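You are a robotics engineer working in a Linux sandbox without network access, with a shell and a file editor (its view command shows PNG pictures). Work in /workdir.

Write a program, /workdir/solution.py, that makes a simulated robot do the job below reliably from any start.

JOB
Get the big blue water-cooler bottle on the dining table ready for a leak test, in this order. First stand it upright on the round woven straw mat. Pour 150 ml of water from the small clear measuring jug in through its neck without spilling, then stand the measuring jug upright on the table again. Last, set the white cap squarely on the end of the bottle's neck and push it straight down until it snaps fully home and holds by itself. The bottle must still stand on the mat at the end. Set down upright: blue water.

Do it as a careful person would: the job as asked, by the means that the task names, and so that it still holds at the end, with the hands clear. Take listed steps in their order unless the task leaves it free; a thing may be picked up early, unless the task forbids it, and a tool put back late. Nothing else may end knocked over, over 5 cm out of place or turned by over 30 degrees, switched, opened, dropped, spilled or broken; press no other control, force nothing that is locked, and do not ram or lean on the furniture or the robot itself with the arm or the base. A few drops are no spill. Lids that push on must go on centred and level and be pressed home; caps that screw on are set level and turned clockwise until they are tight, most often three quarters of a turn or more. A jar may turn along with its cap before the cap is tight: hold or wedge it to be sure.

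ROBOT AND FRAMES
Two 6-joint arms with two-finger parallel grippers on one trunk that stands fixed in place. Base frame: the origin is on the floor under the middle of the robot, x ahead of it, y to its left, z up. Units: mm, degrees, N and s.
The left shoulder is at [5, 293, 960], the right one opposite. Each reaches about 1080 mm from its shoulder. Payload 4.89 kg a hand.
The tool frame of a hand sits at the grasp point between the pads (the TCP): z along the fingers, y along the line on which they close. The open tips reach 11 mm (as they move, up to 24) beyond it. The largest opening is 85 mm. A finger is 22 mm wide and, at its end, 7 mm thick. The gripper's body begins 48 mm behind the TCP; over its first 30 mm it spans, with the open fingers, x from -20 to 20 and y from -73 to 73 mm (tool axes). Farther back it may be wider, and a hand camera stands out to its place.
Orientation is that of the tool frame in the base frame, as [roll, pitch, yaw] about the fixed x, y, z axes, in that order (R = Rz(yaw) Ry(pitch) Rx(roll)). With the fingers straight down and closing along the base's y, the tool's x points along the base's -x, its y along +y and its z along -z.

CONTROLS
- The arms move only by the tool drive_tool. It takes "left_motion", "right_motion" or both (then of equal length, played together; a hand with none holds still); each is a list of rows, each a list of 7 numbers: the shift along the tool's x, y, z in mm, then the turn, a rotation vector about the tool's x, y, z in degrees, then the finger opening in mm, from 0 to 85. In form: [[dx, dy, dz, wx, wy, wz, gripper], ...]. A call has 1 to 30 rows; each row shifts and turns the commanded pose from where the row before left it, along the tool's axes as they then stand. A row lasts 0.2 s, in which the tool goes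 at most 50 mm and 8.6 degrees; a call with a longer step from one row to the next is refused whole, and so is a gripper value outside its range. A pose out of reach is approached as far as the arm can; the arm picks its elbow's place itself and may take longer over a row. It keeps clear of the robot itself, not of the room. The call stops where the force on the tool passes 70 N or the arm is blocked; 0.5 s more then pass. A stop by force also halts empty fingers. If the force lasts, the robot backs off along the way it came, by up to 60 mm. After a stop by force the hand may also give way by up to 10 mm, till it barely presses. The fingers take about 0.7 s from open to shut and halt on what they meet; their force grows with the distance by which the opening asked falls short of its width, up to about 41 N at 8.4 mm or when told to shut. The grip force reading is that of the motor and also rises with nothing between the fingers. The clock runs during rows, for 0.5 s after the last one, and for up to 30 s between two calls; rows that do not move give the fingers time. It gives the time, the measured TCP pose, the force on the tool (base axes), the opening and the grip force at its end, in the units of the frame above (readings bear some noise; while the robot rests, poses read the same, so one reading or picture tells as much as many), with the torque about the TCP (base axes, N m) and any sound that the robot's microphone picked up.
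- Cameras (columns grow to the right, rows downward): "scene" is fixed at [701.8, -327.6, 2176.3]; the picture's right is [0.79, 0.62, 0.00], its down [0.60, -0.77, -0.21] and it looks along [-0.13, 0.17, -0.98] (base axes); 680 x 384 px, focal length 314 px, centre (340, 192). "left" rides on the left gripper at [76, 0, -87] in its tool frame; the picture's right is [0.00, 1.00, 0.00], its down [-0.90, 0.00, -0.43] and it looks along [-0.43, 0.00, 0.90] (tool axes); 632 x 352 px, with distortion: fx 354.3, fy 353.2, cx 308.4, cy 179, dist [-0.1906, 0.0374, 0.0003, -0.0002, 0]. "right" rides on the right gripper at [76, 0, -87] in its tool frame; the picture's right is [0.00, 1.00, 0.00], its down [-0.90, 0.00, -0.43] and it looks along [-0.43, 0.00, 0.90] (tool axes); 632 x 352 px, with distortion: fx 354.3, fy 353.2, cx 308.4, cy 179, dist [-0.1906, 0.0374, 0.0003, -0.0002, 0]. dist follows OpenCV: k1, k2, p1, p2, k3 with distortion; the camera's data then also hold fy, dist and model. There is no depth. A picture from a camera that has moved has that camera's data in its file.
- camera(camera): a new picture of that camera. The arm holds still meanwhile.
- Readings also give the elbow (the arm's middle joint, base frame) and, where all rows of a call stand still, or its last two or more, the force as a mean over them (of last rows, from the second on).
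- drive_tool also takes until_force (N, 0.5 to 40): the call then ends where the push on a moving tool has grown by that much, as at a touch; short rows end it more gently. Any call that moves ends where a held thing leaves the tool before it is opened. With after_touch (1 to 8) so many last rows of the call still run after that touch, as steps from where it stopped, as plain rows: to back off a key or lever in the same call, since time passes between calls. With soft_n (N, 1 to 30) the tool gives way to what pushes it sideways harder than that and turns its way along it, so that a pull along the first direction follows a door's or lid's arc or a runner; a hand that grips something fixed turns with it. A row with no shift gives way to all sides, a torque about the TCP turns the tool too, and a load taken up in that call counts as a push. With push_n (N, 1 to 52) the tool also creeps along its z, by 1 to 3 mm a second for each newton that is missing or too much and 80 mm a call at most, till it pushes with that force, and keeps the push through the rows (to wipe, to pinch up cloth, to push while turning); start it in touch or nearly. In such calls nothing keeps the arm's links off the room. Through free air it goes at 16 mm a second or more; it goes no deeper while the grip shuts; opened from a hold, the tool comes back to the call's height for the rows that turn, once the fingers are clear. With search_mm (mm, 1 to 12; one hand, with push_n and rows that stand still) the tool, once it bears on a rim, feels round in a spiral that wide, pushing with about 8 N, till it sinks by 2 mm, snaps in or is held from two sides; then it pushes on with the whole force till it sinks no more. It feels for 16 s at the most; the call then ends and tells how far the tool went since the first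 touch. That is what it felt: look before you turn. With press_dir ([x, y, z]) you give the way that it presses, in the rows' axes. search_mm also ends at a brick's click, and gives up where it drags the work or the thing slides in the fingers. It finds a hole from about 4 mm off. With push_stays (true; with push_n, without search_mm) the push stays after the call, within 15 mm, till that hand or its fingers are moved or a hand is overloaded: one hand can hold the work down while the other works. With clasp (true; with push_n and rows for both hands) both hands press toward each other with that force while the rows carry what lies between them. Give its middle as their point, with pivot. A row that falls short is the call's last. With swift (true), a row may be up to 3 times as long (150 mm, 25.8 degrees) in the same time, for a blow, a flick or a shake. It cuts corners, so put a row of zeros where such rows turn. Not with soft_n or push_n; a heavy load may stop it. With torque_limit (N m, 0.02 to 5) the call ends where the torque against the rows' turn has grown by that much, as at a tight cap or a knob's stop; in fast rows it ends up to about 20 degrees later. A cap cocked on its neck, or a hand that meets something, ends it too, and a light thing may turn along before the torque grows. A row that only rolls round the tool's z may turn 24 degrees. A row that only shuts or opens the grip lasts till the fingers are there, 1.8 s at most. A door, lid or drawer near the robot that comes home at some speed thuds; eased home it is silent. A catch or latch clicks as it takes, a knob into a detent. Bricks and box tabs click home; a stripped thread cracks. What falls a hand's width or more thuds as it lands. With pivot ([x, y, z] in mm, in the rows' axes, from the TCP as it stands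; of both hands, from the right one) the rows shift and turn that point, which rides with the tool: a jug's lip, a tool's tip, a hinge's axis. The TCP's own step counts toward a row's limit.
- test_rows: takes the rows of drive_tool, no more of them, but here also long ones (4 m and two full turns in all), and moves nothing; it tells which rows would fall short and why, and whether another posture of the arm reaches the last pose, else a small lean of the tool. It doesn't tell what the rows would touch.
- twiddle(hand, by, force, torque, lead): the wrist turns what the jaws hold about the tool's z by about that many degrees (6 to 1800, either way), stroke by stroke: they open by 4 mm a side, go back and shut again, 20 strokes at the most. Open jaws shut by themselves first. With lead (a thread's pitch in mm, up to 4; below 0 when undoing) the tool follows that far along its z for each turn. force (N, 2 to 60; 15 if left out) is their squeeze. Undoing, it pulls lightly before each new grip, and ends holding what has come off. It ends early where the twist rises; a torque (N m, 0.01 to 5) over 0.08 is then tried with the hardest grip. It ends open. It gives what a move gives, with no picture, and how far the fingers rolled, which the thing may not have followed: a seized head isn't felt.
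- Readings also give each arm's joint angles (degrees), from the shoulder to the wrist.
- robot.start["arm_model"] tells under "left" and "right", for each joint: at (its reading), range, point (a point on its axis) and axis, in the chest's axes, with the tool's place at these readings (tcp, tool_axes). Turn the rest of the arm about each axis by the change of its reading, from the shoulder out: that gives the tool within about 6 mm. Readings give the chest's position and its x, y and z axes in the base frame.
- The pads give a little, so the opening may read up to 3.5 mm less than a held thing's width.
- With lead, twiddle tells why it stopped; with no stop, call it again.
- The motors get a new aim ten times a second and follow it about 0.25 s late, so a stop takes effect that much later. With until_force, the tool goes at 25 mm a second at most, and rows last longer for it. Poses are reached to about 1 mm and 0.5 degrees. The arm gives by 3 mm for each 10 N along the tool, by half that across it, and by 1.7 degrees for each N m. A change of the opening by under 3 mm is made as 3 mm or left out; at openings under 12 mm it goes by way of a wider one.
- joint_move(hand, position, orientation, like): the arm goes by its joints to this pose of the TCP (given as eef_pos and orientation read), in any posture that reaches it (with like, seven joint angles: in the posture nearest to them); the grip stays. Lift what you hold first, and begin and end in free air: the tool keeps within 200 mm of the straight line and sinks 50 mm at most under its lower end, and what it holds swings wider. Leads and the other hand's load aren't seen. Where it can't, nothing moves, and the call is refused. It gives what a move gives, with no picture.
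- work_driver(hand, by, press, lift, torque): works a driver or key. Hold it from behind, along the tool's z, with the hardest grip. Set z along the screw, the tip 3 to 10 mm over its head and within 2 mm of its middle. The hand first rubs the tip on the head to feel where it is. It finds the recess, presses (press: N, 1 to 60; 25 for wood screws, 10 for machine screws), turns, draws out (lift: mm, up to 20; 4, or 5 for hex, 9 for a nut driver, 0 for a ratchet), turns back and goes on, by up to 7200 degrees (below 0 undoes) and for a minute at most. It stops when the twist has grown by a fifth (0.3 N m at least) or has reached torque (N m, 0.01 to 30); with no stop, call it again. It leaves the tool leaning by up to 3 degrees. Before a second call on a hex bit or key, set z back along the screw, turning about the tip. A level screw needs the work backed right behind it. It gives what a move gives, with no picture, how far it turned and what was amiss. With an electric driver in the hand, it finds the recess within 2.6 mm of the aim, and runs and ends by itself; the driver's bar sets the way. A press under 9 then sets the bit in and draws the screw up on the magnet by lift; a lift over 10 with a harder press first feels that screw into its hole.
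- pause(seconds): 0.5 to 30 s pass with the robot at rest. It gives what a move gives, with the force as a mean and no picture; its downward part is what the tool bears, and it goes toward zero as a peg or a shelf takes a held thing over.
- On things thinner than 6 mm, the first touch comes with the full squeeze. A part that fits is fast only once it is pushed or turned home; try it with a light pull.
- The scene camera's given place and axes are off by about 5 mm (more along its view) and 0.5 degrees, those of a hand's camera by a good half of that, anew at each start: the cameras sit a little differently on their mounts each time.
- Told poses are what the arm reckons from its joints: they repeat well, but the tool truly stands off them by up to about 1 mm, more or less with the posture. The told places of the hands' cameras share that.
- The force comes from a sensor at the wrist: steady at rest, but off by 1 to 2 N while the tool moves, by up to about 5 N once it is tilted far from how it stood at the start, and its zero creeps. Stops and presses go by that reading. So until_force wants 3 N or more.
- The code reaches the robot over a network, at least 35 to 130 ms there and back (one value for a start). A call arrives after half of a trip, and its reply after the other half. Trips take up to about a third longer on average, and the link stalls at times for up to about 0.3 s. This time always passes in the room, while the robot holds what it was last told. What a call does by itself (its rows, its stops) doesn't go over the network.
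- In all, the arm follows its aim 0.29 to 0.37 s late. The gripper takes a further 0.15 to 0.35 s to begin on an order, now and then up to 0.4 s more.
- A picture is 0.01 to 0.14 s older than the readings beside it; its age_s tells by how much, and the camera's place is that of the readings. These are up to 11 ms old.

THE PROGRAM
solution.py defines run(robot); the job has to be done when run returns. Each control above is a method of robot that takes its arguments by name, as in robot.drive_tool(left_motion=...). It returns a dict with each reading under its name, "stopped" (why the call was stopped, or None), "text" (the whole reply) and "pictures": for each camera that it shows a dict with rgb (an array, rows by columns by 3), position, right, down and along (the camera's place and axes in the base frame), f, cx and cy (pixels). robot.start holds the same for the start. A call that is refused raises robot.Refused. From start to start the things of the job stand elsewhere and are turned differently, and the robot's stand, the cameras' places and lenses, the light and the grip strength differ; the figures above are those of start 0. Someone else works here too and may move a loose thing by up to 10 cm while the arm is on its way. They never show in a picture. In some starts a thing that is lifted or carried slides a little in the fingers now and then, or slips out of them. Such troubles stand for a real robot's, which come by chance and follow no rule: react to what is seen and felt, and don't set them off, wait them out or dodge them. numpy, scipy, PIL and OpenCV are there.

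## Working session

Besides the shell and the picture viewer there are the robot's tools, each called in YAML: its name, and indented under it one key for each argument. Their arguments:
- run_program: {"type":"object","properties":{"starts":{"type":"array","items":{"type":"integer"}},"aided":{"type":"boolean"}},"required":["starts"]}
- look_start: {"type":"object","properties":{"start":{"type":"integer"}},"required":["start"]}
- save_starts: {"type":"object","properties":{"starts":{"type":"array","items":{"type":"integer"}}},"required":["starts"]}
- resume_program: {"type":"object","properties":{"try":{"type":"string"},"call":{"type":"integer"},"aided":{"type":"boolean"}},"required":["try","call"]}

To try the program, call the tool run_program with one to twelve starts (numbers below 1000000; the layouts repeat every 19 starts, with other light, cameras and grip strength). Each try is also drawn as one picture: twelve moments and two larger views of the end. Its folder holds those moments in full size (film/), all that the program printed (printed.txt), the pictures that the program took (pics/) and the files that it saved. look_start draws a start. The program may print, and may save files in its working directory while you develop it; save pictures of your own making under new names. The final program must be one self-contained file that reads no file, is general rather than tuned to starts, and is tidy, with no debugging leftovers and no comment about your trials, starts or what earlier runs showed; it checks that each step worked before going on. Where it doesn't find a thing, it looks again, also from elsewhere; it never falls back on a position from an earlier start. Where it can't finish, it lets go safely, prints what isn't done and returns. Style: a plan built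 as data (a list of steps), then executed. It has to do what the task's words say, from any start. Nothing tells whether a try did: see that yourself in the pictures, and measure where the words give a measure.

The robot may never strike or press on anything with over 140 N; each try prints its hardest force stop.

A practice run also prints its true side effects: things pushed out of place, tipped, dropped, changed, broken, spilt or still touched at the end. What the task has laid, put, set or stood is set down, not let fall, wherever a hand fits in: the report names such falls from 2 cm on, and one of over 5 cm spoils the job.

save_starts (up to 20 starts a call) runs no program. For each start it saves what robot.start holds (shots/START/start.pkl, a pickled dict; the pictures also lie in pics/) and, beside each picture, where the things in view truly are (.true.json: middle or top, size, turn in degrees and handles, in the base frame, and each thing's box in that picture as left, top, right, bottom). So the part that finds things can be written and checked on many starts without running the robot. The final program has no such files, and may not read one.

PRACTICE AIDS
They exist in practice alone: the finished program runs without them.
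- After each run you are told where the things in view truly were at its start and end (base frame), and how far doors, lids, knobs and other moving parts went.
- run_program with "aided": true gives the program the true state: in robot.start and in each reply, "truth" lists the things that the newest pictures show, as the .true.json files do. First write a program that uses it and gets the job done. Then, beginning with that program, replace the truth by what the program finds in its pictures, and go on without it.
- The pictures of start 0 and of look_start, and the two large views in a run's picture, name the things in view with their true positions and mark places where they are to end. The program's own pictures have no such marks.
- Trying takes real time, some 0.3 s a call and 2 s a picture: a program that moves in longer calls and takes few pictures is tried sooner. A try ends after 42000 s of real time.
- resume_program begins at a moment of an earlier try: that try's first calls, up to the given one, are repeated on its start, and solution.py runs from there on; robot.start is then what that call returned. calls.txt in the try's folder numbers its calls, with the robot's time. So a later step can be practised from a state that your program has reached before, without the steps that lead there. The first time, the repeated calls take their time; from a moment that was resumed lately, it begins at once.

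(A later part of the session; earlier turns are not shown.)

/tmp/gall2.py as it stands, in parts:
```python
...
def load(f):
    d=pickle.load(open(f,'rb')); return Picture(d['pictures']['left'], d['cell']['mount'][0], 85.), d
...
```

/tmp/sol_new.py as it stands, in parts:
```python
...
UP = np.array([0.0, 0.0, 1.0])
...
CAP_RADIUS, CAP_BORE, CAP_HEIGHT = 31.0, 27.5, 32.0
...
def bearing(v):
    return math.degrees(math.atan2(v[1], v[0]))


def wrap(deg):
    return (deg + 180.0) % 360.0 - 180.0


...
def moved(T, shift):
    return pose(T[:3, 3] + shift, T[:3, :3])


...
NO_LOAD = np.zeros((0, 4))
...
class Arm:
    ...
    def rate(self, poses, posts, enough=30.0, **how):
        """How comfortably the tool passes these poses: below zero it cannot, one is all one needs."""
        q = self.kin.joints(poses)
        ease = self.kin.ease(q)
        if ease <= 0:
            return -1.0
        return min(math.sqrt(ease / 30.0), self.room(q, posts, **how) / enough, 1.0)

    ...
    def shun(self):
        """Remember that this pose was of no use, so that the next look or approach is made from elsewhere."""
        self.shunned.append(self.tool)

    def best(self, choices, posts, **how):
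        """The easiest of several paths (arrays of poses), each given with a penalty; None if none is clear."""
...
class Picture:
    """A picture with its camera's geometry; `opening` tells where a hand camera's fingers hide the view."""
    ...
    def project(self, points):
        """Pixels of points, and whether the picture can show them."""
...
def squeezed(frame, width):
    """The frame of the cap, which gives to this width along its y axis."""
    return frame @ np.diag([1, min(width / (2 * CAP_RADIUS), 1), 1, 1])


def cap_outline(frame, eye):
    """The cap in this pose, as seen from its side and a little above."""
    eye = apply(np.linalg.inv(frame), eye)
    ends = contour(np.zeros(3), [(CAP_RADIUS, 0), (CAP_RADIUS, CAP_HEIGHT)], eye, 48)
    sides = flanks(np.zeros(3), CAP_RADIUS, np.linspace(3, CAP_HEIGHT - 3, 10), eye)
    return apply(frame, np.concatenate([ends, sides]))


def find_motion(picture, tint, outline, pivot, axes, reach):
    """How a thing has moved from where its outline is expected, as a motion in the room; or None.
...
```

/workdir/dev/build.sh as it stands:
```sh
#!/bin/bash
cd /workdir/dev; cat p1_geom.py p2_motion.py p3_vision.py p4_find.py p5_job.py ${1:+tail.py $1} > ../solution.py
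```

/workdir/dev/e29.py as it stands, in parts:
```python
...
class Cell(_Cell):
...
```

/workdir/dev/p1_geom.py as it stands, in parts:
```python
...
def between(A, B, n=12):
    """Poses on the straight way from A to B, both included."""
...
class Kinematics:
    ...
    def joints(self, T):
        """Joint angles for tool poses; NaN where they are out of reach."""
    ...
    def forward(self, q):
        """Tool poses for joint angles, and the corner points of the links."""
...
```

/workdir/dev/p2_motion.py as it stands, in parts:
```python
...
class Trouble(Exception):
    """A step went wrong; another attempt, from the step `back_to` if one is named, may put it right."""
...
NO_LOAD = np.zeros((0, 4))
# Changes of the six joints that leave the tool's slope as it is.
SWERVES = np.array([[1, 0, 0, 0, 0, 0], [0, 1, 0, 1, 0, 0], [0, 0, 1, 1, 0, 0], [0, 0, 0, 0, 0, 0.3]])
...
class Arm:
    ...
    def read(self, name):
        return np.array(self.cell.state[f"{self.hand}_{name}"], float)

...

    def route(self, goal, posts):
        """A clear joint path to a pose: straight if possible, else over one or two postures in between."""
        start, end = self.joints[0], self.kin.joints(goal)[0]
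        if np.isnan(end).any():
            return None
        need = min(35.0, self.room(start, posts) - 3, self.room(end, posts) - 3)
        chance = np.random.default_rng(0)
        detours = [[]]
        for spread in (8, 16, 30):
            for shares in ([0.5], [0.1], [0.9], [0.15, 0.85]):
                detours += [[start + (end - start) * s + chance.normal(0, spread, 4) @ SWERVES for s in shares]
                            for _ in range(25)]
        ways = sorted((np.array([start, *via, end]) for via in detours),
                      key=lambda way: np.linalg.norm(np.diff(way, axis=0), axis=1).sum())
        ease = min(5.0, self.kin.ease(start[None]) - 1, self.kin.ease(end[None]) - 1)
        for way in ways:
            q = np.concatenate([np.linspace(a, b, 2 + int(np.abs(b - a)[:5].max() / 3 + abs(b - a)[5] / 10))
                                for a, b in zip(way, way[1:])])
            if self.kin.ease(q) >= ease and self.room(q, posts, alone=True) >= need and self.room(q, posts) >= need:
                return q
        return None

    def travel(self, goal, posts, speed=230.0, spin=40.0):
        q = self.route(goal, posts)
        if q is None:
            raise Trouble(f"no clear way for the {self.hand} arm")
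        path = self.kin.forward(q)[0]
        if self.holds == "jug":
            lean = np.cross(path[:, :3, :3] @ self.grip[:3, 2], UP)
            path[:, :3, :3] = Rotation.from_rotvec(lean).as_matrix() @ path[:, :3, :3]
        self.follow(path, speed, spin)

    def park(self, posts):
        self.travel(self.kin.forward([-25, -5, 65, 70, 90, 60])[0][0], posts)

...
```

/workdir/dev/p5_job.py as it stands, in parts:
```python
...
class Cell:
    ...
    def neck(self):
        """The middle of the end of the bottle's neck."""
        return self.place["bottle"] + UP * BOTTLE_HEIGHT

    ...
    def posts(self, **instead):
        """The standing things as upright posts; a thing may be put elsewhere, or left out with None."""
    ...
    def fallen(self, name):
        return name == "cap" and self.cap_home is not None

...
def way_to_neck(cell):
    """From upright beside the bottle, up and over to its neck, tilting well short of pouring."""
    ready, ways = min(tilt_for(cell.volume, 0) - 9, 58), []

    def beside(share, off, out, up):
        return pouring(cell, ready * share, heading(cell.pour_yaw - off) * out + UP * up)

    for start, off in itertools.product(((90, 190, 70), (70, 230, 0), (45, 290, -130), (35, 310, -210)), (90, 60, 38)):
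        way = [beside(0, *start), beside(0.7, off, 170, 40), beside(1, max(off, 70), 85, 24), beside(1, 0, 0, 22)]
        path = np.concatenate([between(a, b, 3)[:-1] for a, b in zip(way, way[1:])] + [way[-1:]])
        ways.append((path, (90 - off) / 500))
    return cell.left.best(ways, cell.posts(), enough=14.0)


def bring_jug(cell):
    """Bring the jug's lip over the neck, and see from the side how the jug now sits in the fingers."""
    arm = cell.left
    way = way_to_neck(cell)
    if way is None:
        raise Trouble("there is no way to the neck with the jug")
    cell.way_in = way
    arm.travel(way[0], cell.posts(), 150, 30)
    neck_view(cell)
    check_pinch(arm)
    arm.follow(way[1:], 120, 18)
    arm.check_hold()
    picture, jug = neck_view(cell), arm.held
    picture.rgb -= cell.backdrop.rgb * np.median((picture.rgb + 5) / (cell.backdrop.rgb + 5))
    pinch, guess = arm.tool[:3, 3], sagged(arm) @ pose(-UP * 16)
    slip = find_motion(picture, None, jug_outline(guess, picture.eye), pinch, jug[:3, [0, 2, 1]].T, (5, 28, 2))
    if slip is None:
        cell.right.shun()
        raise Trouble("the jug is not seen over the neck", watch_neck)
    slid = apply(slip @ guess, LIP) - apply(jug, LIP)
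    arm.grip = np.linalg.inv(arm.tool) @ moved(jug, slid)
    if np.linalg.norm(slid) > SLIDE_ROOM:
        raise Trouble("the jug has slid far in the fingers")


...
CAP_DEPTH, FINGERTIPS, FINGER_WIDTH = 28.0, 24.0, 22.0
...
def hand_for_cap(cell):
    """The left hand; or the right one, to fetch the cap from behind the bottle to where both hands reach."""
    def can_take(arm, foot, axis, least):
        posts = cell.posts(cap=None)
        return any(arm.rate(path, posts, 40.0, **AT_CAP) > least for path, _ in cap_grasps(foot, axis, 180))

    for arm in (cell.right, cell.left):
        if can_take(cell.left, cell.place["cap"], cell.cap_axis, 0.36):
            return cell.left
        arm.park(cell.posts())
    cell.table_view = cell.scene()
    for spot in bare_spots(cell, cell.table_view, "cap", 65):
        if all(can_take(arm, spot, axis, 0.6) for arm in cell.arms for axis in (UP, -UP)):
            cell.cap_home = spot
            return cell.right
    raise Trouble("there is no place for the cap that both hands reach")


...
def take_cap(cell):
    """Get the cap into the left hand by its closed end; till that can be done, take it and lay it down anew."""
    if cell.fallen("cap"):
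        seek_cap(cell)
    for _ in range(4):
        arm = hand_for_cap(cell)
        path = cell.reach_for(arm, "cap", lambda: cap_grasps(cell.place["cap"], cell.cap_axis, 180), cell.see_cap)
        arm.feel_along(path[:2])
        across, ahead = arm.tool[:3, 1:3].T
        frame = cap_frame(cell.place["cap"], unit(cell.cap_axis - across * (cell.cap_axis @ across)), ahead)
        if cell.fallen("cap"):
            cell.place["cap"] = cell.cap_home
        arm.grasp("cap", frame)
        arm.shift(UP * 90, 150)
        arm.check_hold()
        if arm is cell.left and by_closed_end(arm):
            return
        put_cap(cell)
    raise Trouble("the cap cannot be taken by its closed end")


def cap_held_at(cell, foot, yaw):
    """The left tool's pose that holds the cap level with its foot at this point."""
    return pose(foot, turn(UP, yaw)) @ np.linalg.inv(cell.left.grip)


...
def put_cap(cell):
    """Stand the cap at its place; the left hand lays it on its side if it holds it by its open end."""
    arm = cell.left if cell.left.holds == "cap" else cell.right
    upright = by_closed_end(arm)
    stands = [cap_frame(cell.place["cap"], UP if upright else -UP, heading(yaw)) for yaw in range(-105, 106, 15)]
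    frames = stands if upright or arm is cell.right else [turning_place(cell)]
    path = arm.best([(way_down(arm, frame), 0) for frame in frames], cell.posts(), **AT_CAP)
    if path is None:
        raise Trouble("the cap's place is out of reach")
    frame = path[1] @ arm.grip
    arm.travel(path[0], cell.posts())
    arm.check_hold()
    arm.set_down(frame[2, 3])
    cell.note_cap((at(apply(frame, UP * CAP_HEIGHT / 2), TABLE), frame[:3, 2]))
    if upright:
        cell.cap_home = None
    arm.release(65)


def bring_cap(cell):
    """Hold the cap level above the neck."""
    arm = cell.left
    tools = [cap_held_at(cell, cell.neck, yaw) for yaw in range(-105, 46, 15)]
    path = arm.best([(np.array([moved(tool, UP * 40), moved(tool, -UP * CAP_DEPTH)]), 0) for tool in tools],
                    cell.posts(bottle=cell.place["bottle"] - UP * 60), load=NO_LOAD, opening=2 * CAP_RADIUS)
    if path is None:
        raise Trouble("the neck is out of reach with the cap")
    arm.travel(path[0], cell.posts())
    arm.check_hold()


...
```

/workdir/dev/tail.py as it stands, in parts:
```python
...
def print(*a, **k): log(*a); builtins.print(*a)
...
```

View /workdir/runs/071_start1049/film.png

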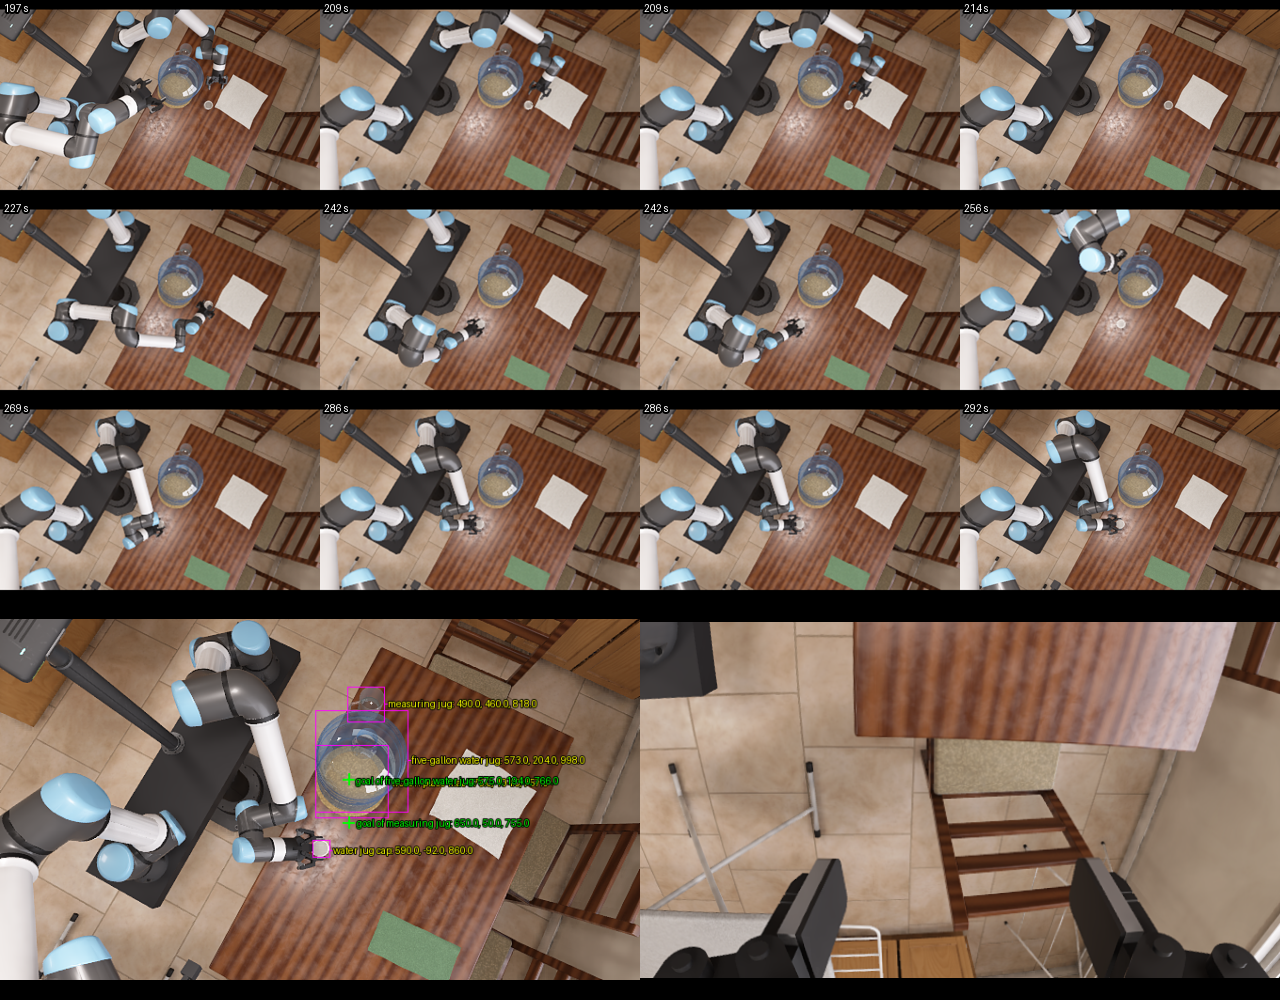

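```bash
cd /workdir/dev; cp p2_motion.py p2_motion_069.py; python3 - <<'EOF'
s=open('p2_motion.py').read()
s=s.replace('''    def route(self, goal, posts):
        """A clear joint path to a pose: straight if possible, else over one or two postures in between."""
        start, end = self.joints[0], self.kin.joints(goal)[0]
''','''    def route(self, start, end, posts):
        """A clear joint path between two postures: straight if possible, else over one or two in between."""
''')
s=s.replace('''        q = self.route(goal, posts)
        if q is None:
            raise Trouble(f"no clear way for the {self.hand} arm")
        path = self.kin.forward(q)[0]
''','''        """Go to a pose by a clear way, through the parking posture if there is no shorter one."""
        start, end = self.joints[0], self.kin.joints(goal)[0]
        legs = [self.route(start, end, posts)]
        if legs[0] is None:
            legs = [self.route(start, PARKED, posts), self.route(PARKED, end, posts)]
        if any(leg is None for leg in legs):
            raise Trouble(f"no clear way for the {self.hand} arm")
        path = self.kin.forward(np.concatenate(legs))[0]
''')
s=s.replace("self.kin.forward([-25, -5, 65, 70, 90, 60])[0][0]","self.kin.forward(PARKED)[0][0]")
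s=s.replace('''# Changes of the six joints that leave''','''# The six joints' angles with the arm drawn up and aside.
PARKED = np.array([-25.0, -5.0, 65.0, 70.0, 90.0, 60.0])
# Changes of the six joints that leave''')
open('p2_motion.py','w').write(s)
EOF
grep -n "route(" p*.py | grep -v _069; sed -n '/class Kinematics/,$p' p1_geom.py; ./build.sh e29.py; python3 -m py_compile ../solution.py
```

```text
p2_motion.py:159:    def route(self, start, end, posts):
p2_motion.py:183:        legs = [self.route(start, end, posts)]
p2_motion.py:185:            legs = [self.route(start, PARKED, posts), self.route(PARKED, end, posts)]
class Kinematics:
    """Closed-form model of one arm (elbow up, wrist not flipped), on arrays of poses."""

    def __init__(self, start, hand):
        model = start["arm_model"][hand]
        point, axis = np.array(model["point"]), np.array(model["axis"])
        self.mirror = np.array([1.0, -1.0 if hand == "left" else 1.0, 1.0])
        self.base = point[0] + start["chest position"]
        self.upper = np.linalg.norm(np.cross(point[3] - point[1], axis[1]))
        self.fore = np.linalg.norm(np.cross(point[4] - point[3], axis[1]))
        self.side = abs((point[5] - point[0]) @ axis[1])
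        self.wrist = abs((point[6] - point[5]) @ axis[5])
        self.hand = abs((np.array(model["tcp"]) - point[5]) @ axis[6])
        self.range = np.delete(np.array(model["range"]), 2, 0)

    def joints(self, T):
        """Joint angles for tool poses; NaN where they are out of reach."""
        T = np.asarray(T).reshape(-1, 4, 4)
        x, z = T[:, :3, 0] * self.mirror, T[:, :3, 2] * self.mirror
        w = (T[:, :3, 3] - self.base) * self.mirror - self.hand * z
        with np.errstate(invalid="ignore"):
            q1 = np.arctan2(w[:, 1], w[:, 0]) - np.arcsin(self.side / np.hypot(w[:, 0], w[:, 1]))
            u, n = heading(np.degrees(q1)), heading(np.degrees(q1) + 90)
            a = unit(np.cross(z, n))
            c = w - self.wrist * a
            r, h = (c * u).sum(1), c[:, 2]
            q3 = np.arccos((r * r + h * h - self.upper ** 2 - self.fore ** 2) / (2 * self.upper * self.fore))
            q2 = np.arctan2(r, h) - np.arctan2(self.fore * np.sin(q3), self.upper + self.fore * np.cos(q3))
            q4 = q2 + q3 - np.arctan2(-a[:, 2], (a * u).sum(1))
            q5 = np.arccos((z * n).sum(1))
            q6 = np.arctan2(-(np.cross(z, a) * x).sum(1), -(a * x).sum(1))
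        q = np.degrees(np.stack([q1, q2, q3, q4, q5, q6], 1))
        middle = self.range[3].mean()
        q[:, 3] = middle + wrap(q[:, 3] - middle)
        return q

    def forward(self, q):
        """Tool poses for joint angles, and the corner points of the links."""
        q = np.asarray(q, float).reshape(-1, 6)
        u, n = heading(q[:, 0]), heading(q[:, 0] + 90)
        _, q2, q3, q4, q5, q6 = np.radians(q).T[:, :, None]
        phi = q2 + q3 - q4
        elbow = self.upper * (np.sin(q2) * u + np.cos(q2) * UP)
        wrist = elbow + self.fore * (np.sin(q2 + q3) * u + np.cos(q2 + q3) * UP)
        a = np.cos(phi) * u - np.sin(phi) * UP
        z = np.cos(q5) * n - np.sin(q5) * (np.sin(phi) * u + np.cos(phi) * UP)
        x = -np.cos(q6) * a - np.sin(q6) * np.cross(z, a)
        w = wrist + self.side * n + self.wrist * a
        corners = np.stack([self.side * n, elbow + self.side * n, elbow, wrist, wrist + self.side * n, w], 1)
        x, z = x * self.mirror, z * self.mirror
        T = np.tile(np.eye(4), (len(q), 1, 1))
        T[:, :3, :3] = np.stack([x, np.cross(z, x), z], 2)
        T[:, :3, 3] = w * self.mirror + self.base + self.hand * z
        return T, corners * self.mirror + self.base

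    def ease(self, q):
        """Degrees by which a joint path keeps off its limits, a stretched elbow and a straight wrist."""
        if np.isnan(q).any() or (len(q) > 1 and np.abs(np.diff(q, axis=0)).max() > 60):
            return -1.0
        room = np.minimum(q - self.range[:, 0], self.range[:, 1] - q)
        room[:, 2] = np.minimum(room[:, 2], q[:, 2] - 12)
        room[:, 4] = np.minimum(room[:, 4] - 5, q[:, 4] - 12)
        return room.min()
```

resume_program:
  try: "069_start1049"
  call: 81
  aided: true

```text
start 1049: the program crashed; ended at 342 s after 49 calls; force stops 0; side effects: none; picture: runs/072_start1049/film.png
truly, at the start (base frame, mm): five-gallon water jug middle [544.0, -150.0, 994.0], turned 172.0 degrees; woven place mat middle [575.0, 194.0, 757.0], turned -23.0 degrees; measuring jug middle [487.0, 460.0, 818.0], turned -137.0 degrees; dining table top [650.0, 50.0, 755.0], turned 90.0 degrees
truly, at the end (base frame, mm): five-gallon water jug middle [573.0, 204.0, 998.0], turned 172.0 degrees; woven place mat middle [575.0, 194.0, 757.0], turned -23.0 degrees; measuring jug middle [490.0, 460.0, 818.0], turned -141.0 degrees; water jug cap middle [591.0, -88.0, 771.0], turned 140.0 degrees
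Could not set the cap on the neck: the cap is not seen over the neck.
Could not check the amount poured: no clear way for the left arm.
Could not check the amount poured: no clear way for the left arm.
Not done
experiment only
```

```bash
cd /workdir/runs/072_start1049; cat log.txt | cut -c1-250; ls | grep v
```

```text
      fallen 1 199.4 [840.7 199.7 755. ] [-0. -0. -1.] truth ([841.0, 201.0, 771.0], 180, -33.0)
      fallen 2 202.8 [839.7 200.1 755. ] [-0. -0. -1.] truth ([841.0, 201.0, 771.0], 180, -33.0)
      fallen 4 222.8 [842.3 195.9 755. ] [-0. -0. -1.] truth ([841.0, 201.0, 771.0], 180, -33.0)
       242.9 ["stopped in row 14 (right hand): the force on the tool changed by as much as was asked; the commanded pose now lies on the row's line, as far along as the tool got"]
      put 246.3 [590. -90. 755.] [ 0.  0. -1.]
      fallen 5 261.3 [591.8 -85.6 755. ] [-0. -0. -1.] truth None
       291.4 ["stopped in row 14 (left hand): the force on the tool changed by as much as was asked; the commanded pose now lies on the row's line, as far along as the tool got"]
      put 294.8 [650. 570. 755.] [-0.9  0.5 -0. ]
      motion (12, 14, 3) (array([  2.3, -12.6,   0. ]), array([0. , 0. , 0.9])) cpu 0.14
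      follow 6 303.5 [652.3 557.4 755. ] [-0.9  0.5 -0. ] truth ([651.0, 559.0, 786.0], 90, -119.0)
take_cap call 110 t 313.2 wall 204 {'bottle': [-1.3, -0.7], 'mat': [-0.3, -1.6], 'jug': [-1.2, -1.0]}
bring_cap call 111 t 318.6 wall 216 {'bottle': [-1.3, -0.7], 'mat': [-0.3, -1.6], 'jug': [-1.2, -1.0]}
      motion (9, 14, 12) None cpu 0.12
Could not set the cap on the neck: the cap is not seen over the neck.
       335.9 ["stopped in row 14 (left hand): the force on the tool changed by as much as was asked; the commanded pose now lies on the row's line, as far along as the tool got"]
      put 339.3 [590. -90. 755.] [-0. -0.  1.]
watch_neck call 121 t 341.4 wall 264 {'bottle': [-1.3, -0.7], 'mat': [-0.3, -1.6], 'cap': [-1.0, -2.0], 'jug': [-1.2, -1.0]}
Could not check the amount poured: no clear way for the left arm.
Could not check the amount poured: no clear way for the left arm.
Not done
v01_left_take_cap.pkl
v02_left_take_cap.pkl
v03_scene_take_cap.pkl
v04_right_take_cap.pkl
v05_left_take_cap.pkl
v06_left_take_cap.pkl
v07_right_seat_cap.pkl
v08_left_seat_cap.pkl
v09_right_watch_neck.pkl
```

View /workdir/runs/072_start1049/film.png

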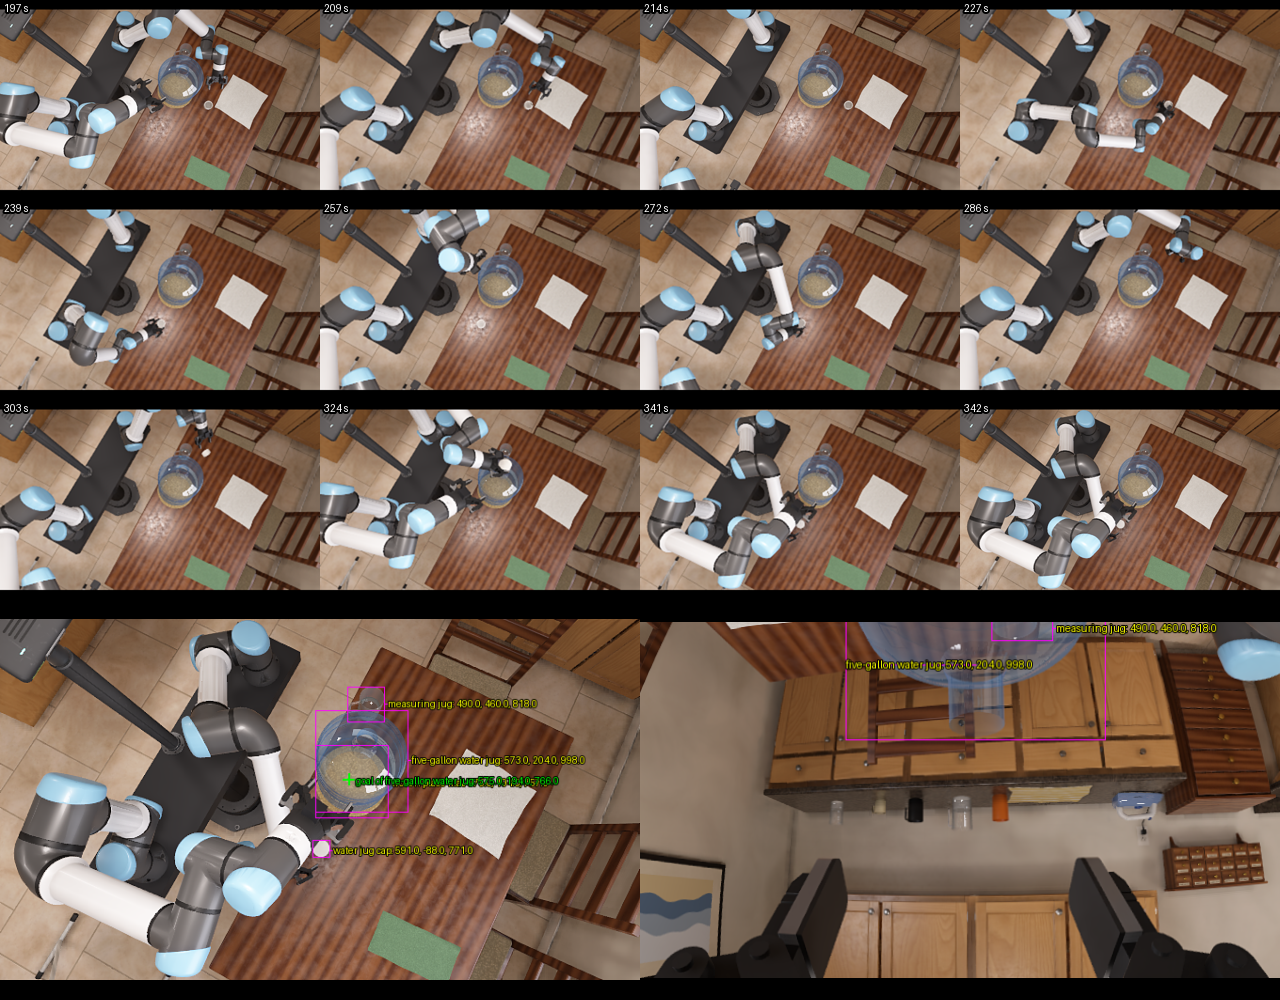

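```bash
cd /workdir/runs/072_start1049; (cd ../../dev; cat p1_geom.py p2_motion.py p3_vision.py p4_find.py p5_job.py > /tmp/sol_new.py); cat > /tmp/d72.py <<'EOF'
import sys,pickle; sys.path.insert(0,'/tmp')
from sol_new import *
np.set_printoptions(precision=1,suppress=True)
ims=[]
for f,h,i in (('v07_right_seat_cap','right',1),('v08_left_seat_cap','left',0)):
    v=pickle.load(open(f+'.pkl','rb')); p=Picture(v['pictures'][h],v['cell']['mount'][i]); cap=v['cell']['tool'][0]@v['cell']['grip'][0]
    print(cap[:3,3],cap[:3,2],[ (t['centre'],t['tilt']) for t in v['truth'] if ' cap' in t['name']], v['state']['left_width'], v['state']['left_grip_force'],v['state']['left_orientation'])
    im=cv2.resize(v['pictures'][h]['rgb'][...,::-1].copy(),None,fx=2,fy=2)
    uv,_=p.project(cap_outline(cap,p.eye)[:,0])
    for u in uv: cv2.circle(im,(int(u[0]*2),int(u[1]*2)),1,(0,0,255),-1)
    ims.append(im[:560,250:1000])
cv2.imwrite('/tmp/d72.png',np.hstack(ims))
EOF
python3 /tmp/d72.py
```

```text
[ 571.9  201.2 1275.3] [ 0. -0.  1.] [([572.0, 202.0, 1292.0], 0)] 55.7 9.6 [-179.7, -55.1, 30.1]
[ 571.9  201.2 1275.3] [ 0. -0.  1.] [([572.0, 202.0, 1292.0], 0)] 55.7 9.6 [-179.7, -55.1, 30.1]
```

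View /tmp/d72.png

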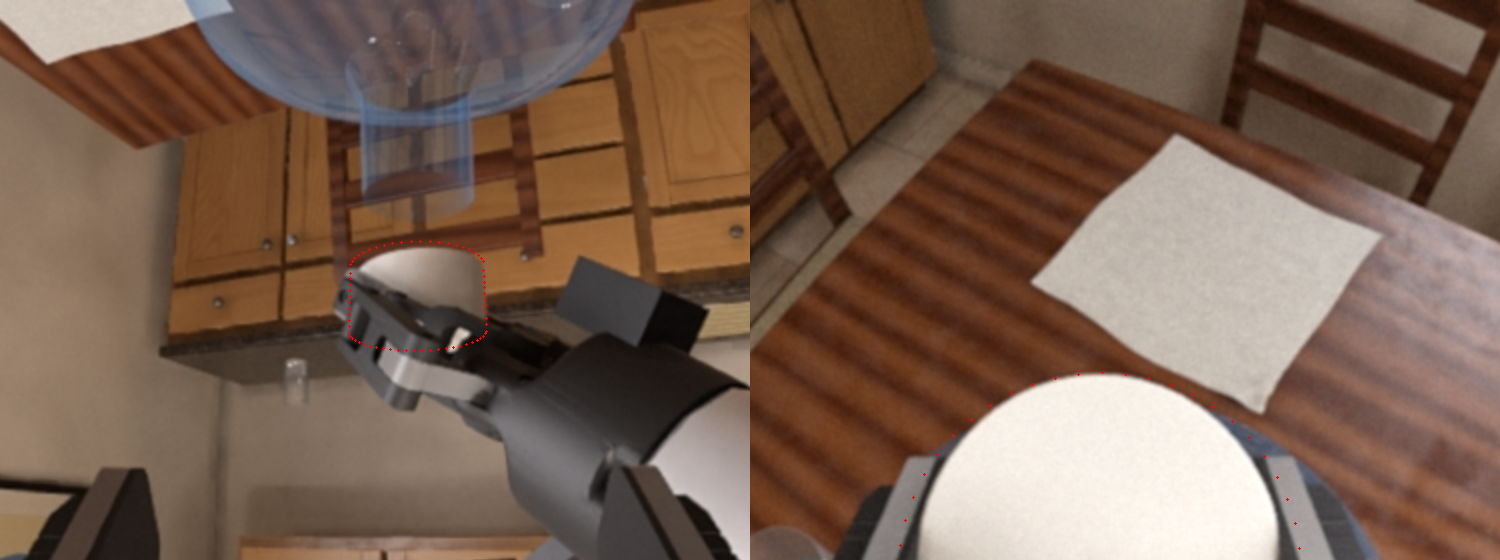

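```bash
cd /workdir; cat > /tmp/d73.py <<'EOF'
import sys,pickle,glob; sys.path.insert(0,'/tmp')
import sol_new as S
from sol_new import *
np.set_printoptions(precision=1,suppress=True)
import inspect; print(inspect.getsource(find_motion))
for r in sorted(glob.glob('/workdir/runs/06[589]_*')+glob.glob('/workdir/runs/072_*')):
    fs=sorted(glob.glob(r+'/v*_right_seat_cap.pkl'))
    if not fs: continue
    v=pickle.load(open(fs[0],'rb')); p=Picture(v['pictures']['right'],v['cell']['mount'][1]); T=v['cell']['tool'][0]; cap=T@v['cell']['grip'][0]
    sight=bearing(cap[:3,3]-p.eye)
    o=cap_outline(squeezed(cap,v['state']['left_width']),p.eye)
    m=find_motion(p,'pale',o,T[:3,3],(p.axes[0],UP,cap[:3,1]),(9,14,12))
    print(r[-9:],'tool yaw',round(bearing(T[:3,2])),'dip',round(np.degrees(np.arcsin(-T[2,2]))),'sight',round(sight),'rel',round(wrap(sight-bearing(T[:3,2]))),m is not None)
EOF
python3 /tmp/d73.py
```

```text
def find_motion(picture, tint, outline, pivot, axes, reach):
    """How a thing has moved from where its outline is expected, as a motion in the room; or None.

    It may have slid along the first two of `axes`, and swung about the third at `pivot`, by up to `reach`.
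    """
    def motions(amounts):
        T = np.tile(np.eye(4), (len(amounts), 1, 1))
        T[:, :3, :3] = Rotation.from_rotvec(amounts[:, 2:] * axes[2], degrees=True).as_matrix()
        T[:, :3, 3] = pivot - T[:, :3, :3] @ pivot + amounts[:, :2] @ np.array(axes[:2])
        return T

    def posed(amounts):
        return np.array([apply(T, outline) for T in motions(amounts)])

    counts = 13, max(15, round(reach[1])), 7
    grid = np.array(list(itertools.product(*[np.linspace(-r, r, n) for r, n in zip(reach, counts)])))
    outlines = posed(grid)
    score = alignment(picture, outlines, 2.0)
    if tint:
        score = (score + support(picture, outlines, tint, 0.3, 3.0)) / 2
    best = np.argmax(score - 0.03 * np.linalg.norm(grid / reach, axis=1))
    amounts, share = fit([(picture, tint, lambda p: posed(p[None])[0])], grid[best], np.array(reach) / 2, (4, 3, 2))
    return motions(amounts[None])[0] if score[best] > (0.25 if share > 0.45 else 0.65) else None

start1031 tool yaw -60 dip 45 sight 68 rel 128 True
start1033 tool yaw -75 dip 45 sight 56 rel 131 True
start1036 tool yaw -60 dip 45 sight 57 rel 117 True
start1011 tool yaw -75 dip 45 sight 71 rel 146 True
start1040 tool yaw -60 dip 45 sight 66 rel 127 True
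start1041 tool yaw -90 dip 58 sight 63 rel 153 True
start1042 tool yaw -45 dip 45 sight 76 rel 122 True
start1043 tool yaw -90 dip 44 sight 68 rel 158 True
start1044 tool yaw -75 dip 45 sight 81 rel 156 True
start1045 tool yaw -90 dip 45 sight 64 rel 154 True
start1046 tool yaw -60 dip 58 sight 63 rel 123 True
start1047 tool yaw -75 dip 45 sight 59 rel 134 True
start1052 tool yaw -75 dip 45 sight 56 rel 131 True
start1055 tool yaw -60 dip 45 sight 58 rel 117 True
start1048 tool yaw -75 dip 45 sight 77 rel 152 True
start1050 tool yaw -60 dip 45 sight 68 rel 128 True
start1051 tool yaw -74 dip 45 sight 65 rel 140 True
start1053 tool yaw -60 dip 45 sight 68 rel 127 True
start1054 tool yaw -75 dip 45 sight 65 rel 140 True
start1056 tool yaw -75 dip 45 sight 63 rel 138 True
start1057 tool yaw -90 dip 45 sight 64 rel 154 True
start1058 tool yaw -60 dip 45 sight 65 rel 125 True
start1061 tool yaw -45 dip 45 sight 78 rel 123 True
start1064 tool yaw -90 dip 45 sight 65 rel 155 True
_start138 tool yaw -75 dip 45 sight 69 rel 143 True
start1049 tool yaw 30 dip 35 sight 71 rel 41 False
```

```bash
cd /workdir/dev; python3 - <<'EOF'
s=open('p5_job.py').read()
s=s.replace('''    """The left hand; or the right one, to fetch the cap from behind the bottle to where both hands reach."""
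''','''    """The left hand; or the right one, with a spot that both reach, to fetch the cap from behind the bottle."""
''')
s=s.replace("            return cell.left\n        arm.park","            return cell.left, cell.cap_home\n        arm.park")
s=s.replace('''            cell.cap_home = spot
            return cell.right
''','''            return cell.right, spot
''')
s=s.replace("        arm = hand_for_cap(cell)\n","        arm, spot = hand_for_cap(cell)\n")
s=s.replace('''        if cell.fallen("cap"):
            cell.place["cap"] = cell.cap_home
''','''        if spot is not None:
            cell.place["cap"] = spot
''')
s=s.replace('''    if upright:
        cell.cap_home = None
''','''    if upright and arm is cell.left:
        cell.cap_home = None
''')
s=s.replace('''    """Hold the cap level above the neck."""
    arm = cell.left
    tools = [cap_held_at(cell, cell.neck, yaw) for yaw in range(-105, 46, 15)]
    path = arm.best([(np.array([moved(tool, UP * 40), moved(tool, -UP * CAP_DEPTH)]), 0) for tool in tools],
                    cell.posts(bottle=cell.place["bottle"] - UP * 60), load=NO_LOAD, opening=2 * CAP_RADIUS)
''','''    """Hold the cap level above the neck, best so that the fingers do not hide it from the camera beside."""
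    arm, choices = cell.left, []
    for yaw in range(-105, 46, 15):
        tool = cap_held_at(cell, cell.neck, yaw)
        choices.append((np.array([moved(tool, UP * 40), moved(tool, -UP * CAP_DEPTH)]), max(0, yaw + 30) / 100))
    path = arm.best(choices, cell.posts(bottle=cell.place["bottle"] - UP * 60), load=NO_LOAD, opening=2 * CAP_RADIUS)
''')
s=s.replace('''    if slip is None:
        cell.right.shun()
        raise Trouble("the cap is not seen over the neck", watch_neck)
''','''    if slip is None:
        arm.shun()
        cell.right.shun()
        raise Trouble("the cap is not seen over the neck", watch_neck)
''')
open('p5_job.py','w').write(s)
EOF
cat p1_geom.py p2_motion.py p3_vision.py p4_find.py p5_job.py > /tmp/sol_new.py; awk 'length>120' /tmp/sol_new.py
cat > /tmp/d74.py <<'EOF'
import sys,pickle,glob; sys.path.insert(0,'/tmp')
from sol_new import *
class R: pass
v=pickle.load(open('/workdir/runs/072_start1049/v07_right_seat_cap.pkl','rb'))
st=pickle.load(open('/workdir/shots/4/start.pkl','rb')); r=R(); r.start=dict(st); c=Cell(r); c.state.update(v['state'])
c.place=v['cell']['place']; c.handle=v['cell']['handle']; c.left.grip=v['cell']['grip'][0]; c.left.holds='cap'
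for yaw in range(-105,46,15):
    t=cap_held_at(c,c.neck,yaw); p=np.array([moved(t,UP*40),moved(t,-UP*CAP_DEPTH)])
    print(yaw, round(c.left.rate(p,c.posts(bottle=c.place['bottle']-UP*60),load=NO_LOAD,opening=62),2), c.left.kin.joints(p[0]).round())
EOF
python3 /tmp/d74.py; ./build.sh e29.py
```

```text
-105 1.0 [[-11.  12.  60.  40.  43.  49.]]
-90 0.91 [[-13.   2.  75.  59.  37.  68.]]
-75 0.87 [[-14.  -6.  88.  84.  35.  92.]]
-60 0.94 [[-13. -12.  99. 110.  38. 119.]]
-45 1.0 [[ -9. -15. 105. 129.  48. 142.]]
-30 0.71 [[ -3. -17. 107. 141.  63. 160.]]
-15 0.13 [[  5. -16. 108. 147.  82. 174.]]
0 0.32 [[  14.  -13.  105.  147.  101. -172.]]
15 0.77 [[  21.   -8.  101.  142.  119. -157.]]
30 0.94 [[  26.   -4.   95.  130.  133. -140.]]
45 -0.49 [[  29.    2.   86.  109.  142. -117.]]
```

resume_program:
  try: "069_start1049"
  call: 81
  aided: true

```text
start 1049: the program crashed; ended at 404 s after 69 calls; force stops 0; side effects: water jug/cap tipped; picture: runs/073_start1049/film.png
truly, at the start (base frame, mm): five-gallon water jug middle [544.0, -150.0, 994.0], turned 172.0 degrees; woven place mat middle [575.0, 194.0, 757.0], turned -23.0 degrees; measuring jug middle [487.0, 460.0, 818.0], turned -137.0 degrees; dining table top [650.0, 50.0, 755.0], turned 90.0 degrees
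truly, at the end (base frame, mm): five-gallon water jug middle [573.0, 204.0, 998.0], turned 172.0 degrees; woven place mat middle [575.0, 194.0, 757.0], turned -23.0 degrees; measuring jug middle [490.0, 460.0, 818.0], turned -141.0 degrees; dining table top [650.0, 50.0, 755.0], turned 90.0 degrees; water jug cap middle [748.0, 570.0, 786.0], turned -150.0 degrees; white napkin middle [1048.0, 350.0, 756.0], its own corners [[1191.0, 181.0, 757.0], [1216.0, 483.0, 756.0], [913.0, 513.0, 758.0], [893.0, 214.0, 755.0]], 100% lying open
Could not take the cap: the cap was not seen clearly.
Could not take the cap: the cap was not seen clearly.
Not done
experiment only
```

```bash
cd /workdir/runs/073_start1049; cat log.txt | cut -c1-200; ls | grep ^v | tr '\n' ' '
```

```text
      fallen 1 199.4 [840.7 199.7 755. ] [-0. -0. -1.] truth ([841.0, 201.0, 771.0], 180, -33.0)
      fallen 2 202.8 [839.7 200.1 755. ] [-0. -0. -1.] truth ([841.0, 201.0, 771.0], 180, -33.0)
      fallen 4 222.7 [842.4 195.9 755. ] [-0. -0. -1.] truth ([841.0, 201.0, 771.0], 180, -33.0)
       241.9 ["stopped in row 14 (right hand): the force on the tool changed by as much as was asked; the commanded pose now lies on the row's line, as far along as the tool got"]
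      put 245.3 [590. -90. 755.] [ 0.  0. -1.]
      fallen 5 260.4 [591.3 -83.6 755. ] [-0. -0. -1.] truth ([593.0, -83.0, 771.0], 180, -47.0)
       289.5 ["stopped in row 14 (left hand): the force on the tool changed by as much as was asked; the commanded pose now lies on the row's line, as far along as the tool got"]
      put 292.9 [740. 570. 755.] [-0.5  0.9 -0. ]
      motion (12, 14, 3) (array([ 8. , -2.8,  0. ]), array([ 0. ,  0. , -1.3])) cpu 0.14
      follow 6 301.5 [748.  567.2 755. ] [ 0.5 -0.9  0. ] truth ([748.0, 570.0, 786.0], 90, -150.0)
      motion (12, 14, 3) (array([-2.6,  3. ,  0. ]), array([0. , 0. , 1.5])) cpu 0.12
      follow 7 310.4 [745.5 570.2 755. ] [-0.5  0.9 -0. ] truth ([748.0, 570.0, 786.0], 90, -150.0)
      motion (12, 14, 3) (array([ 2.4, -2.8,  0. ]), array([ 0. ,  0. , -1.3])) cpu 0.13
      follow 8 319.3 [747.8 567.4 755. ] [ 0.5 -0.9  0. ] truth ([748.0, 570.0, 786.0], 90, -150.0)
      motion (12, 14, 3) (array([-2.4,  2.5,  0. ]), array([0. , 0. , 1.5])) cpu 0.13
      follow 9 328.2 [745.4 570.  755. ] [-0.5  0.9 -0. ] truth ([748.0, 570.0, 786.0], 90, -150.0)
      motion (12, 14, 3) (array([ 2.5, -2.3,  0. ]), array([ 0. ,  0. , -1.1])) cpu 0.12
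      follow 10 337.0 [747.9 567.7 755. ] [ 0.5 -0.9  0. ] truth ([748.0, 570.0, 786.0], 90, -150.0)
      motion (12, 14, 3) (array([-2.5,  2.7,  0. ]), array([0. , 0. , 1.9])) cpu 0.12
      follow 11 345.9 [745.4 570.3 755. ] [-0.5  0.9 -0. ] truth ([748.0, 570.0, 786.0], 90, -150.0)
Could not take the cap: the cap was not seen clearly.
      fallen 12 349.7 [746.4 568.9 755. ] [-0.5  0.9  0. ] truth ([748.0, 570.0, 786.0], 90, -150.0)
      motion (12, 14, 3) (array([ 1.6, -1.7,  0. ]), array([ 0. ,  0. , -1.9])) cpu 0.13
      follow 13 359.1 [748.  567.2 755. ] [ 0.5 -0.9 -0. ] truth ([748.0, 570.0, 786.0], 90, -150.0)
      motion (12, 14, 3) (array([-2.4,  2.7,  0. ]), array([0. , 0. , 0.7])) cpu 0.13
      follow 14 368.0 [745.6 569.9 755. ] [-0.5  0.9  0. ] truth ([748.0, 570.0, 786.0], 90, -150.0)
      motion (12, 14, 3) (array([ 2.7, -2.8,  0. ]), array([ 0.,  0., -2.])) cpu 0.12
      follow 15 376.9 [748.2 567.1 755. ] [ 0.5 -0.9 -0. ] truth ([748.0, 570.0, 786.0], 90, -150.0)
      motion (12, 14, 3) (array([-2.8,  3.1,  0. ]), array([0. , 0. , 0.7])) cpu 0.14
      follow 16 385.8 [745.4 570.2 755. ] [-0.5  0.9  0. ] truth ([748.0, 570.0, 786.0], 90, -150.0)
      motion (12, 14, 3) (array([ 2.5, -2.9,  0. ]), array([ 0. ,  0. , -1.8])) cpu 0.12
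      follow 17 394.7 [747.9 567.4 755. ] [ 0.5 -0.9 -0. ] truth ([748.0, 570.0, 786.0], 90, -150.0)
      motion (12, 14, 3) (array([-2.6,  2.8,  0. ]), array([0. , 0. , 0.8])) cpu 0.14
      follow 18 403.6 [745.3 570.1 755. ] [-0.5  0.9  0. ] truth ([748.0, 570.0, 786.0], 90, -150.0)
Could not take the cap: the cap was not seen clearly.
Not done
v01_left_take_cap.pkl v02_left_take_cap.pkl v03_scene_take_cap.pkl v04_right_take_cap.pkl v05_left_take_cap.pkl v06_left_take_cap.pkl v07_left_take_cap.pkl v08_left_take_cap.pkl v09_left_take_cap.pkl v10_left_take_cap.pkl v11_left_take_cap.pkl v12_left_take_cap.pkl v13_left_take_cap.pkl v14_left_take_cap.pkl v15_left_take_cap.pkl v16_left_take_cap.pkl v17_left_take_cap.pkl v18_left_take_cap.pkl 
```

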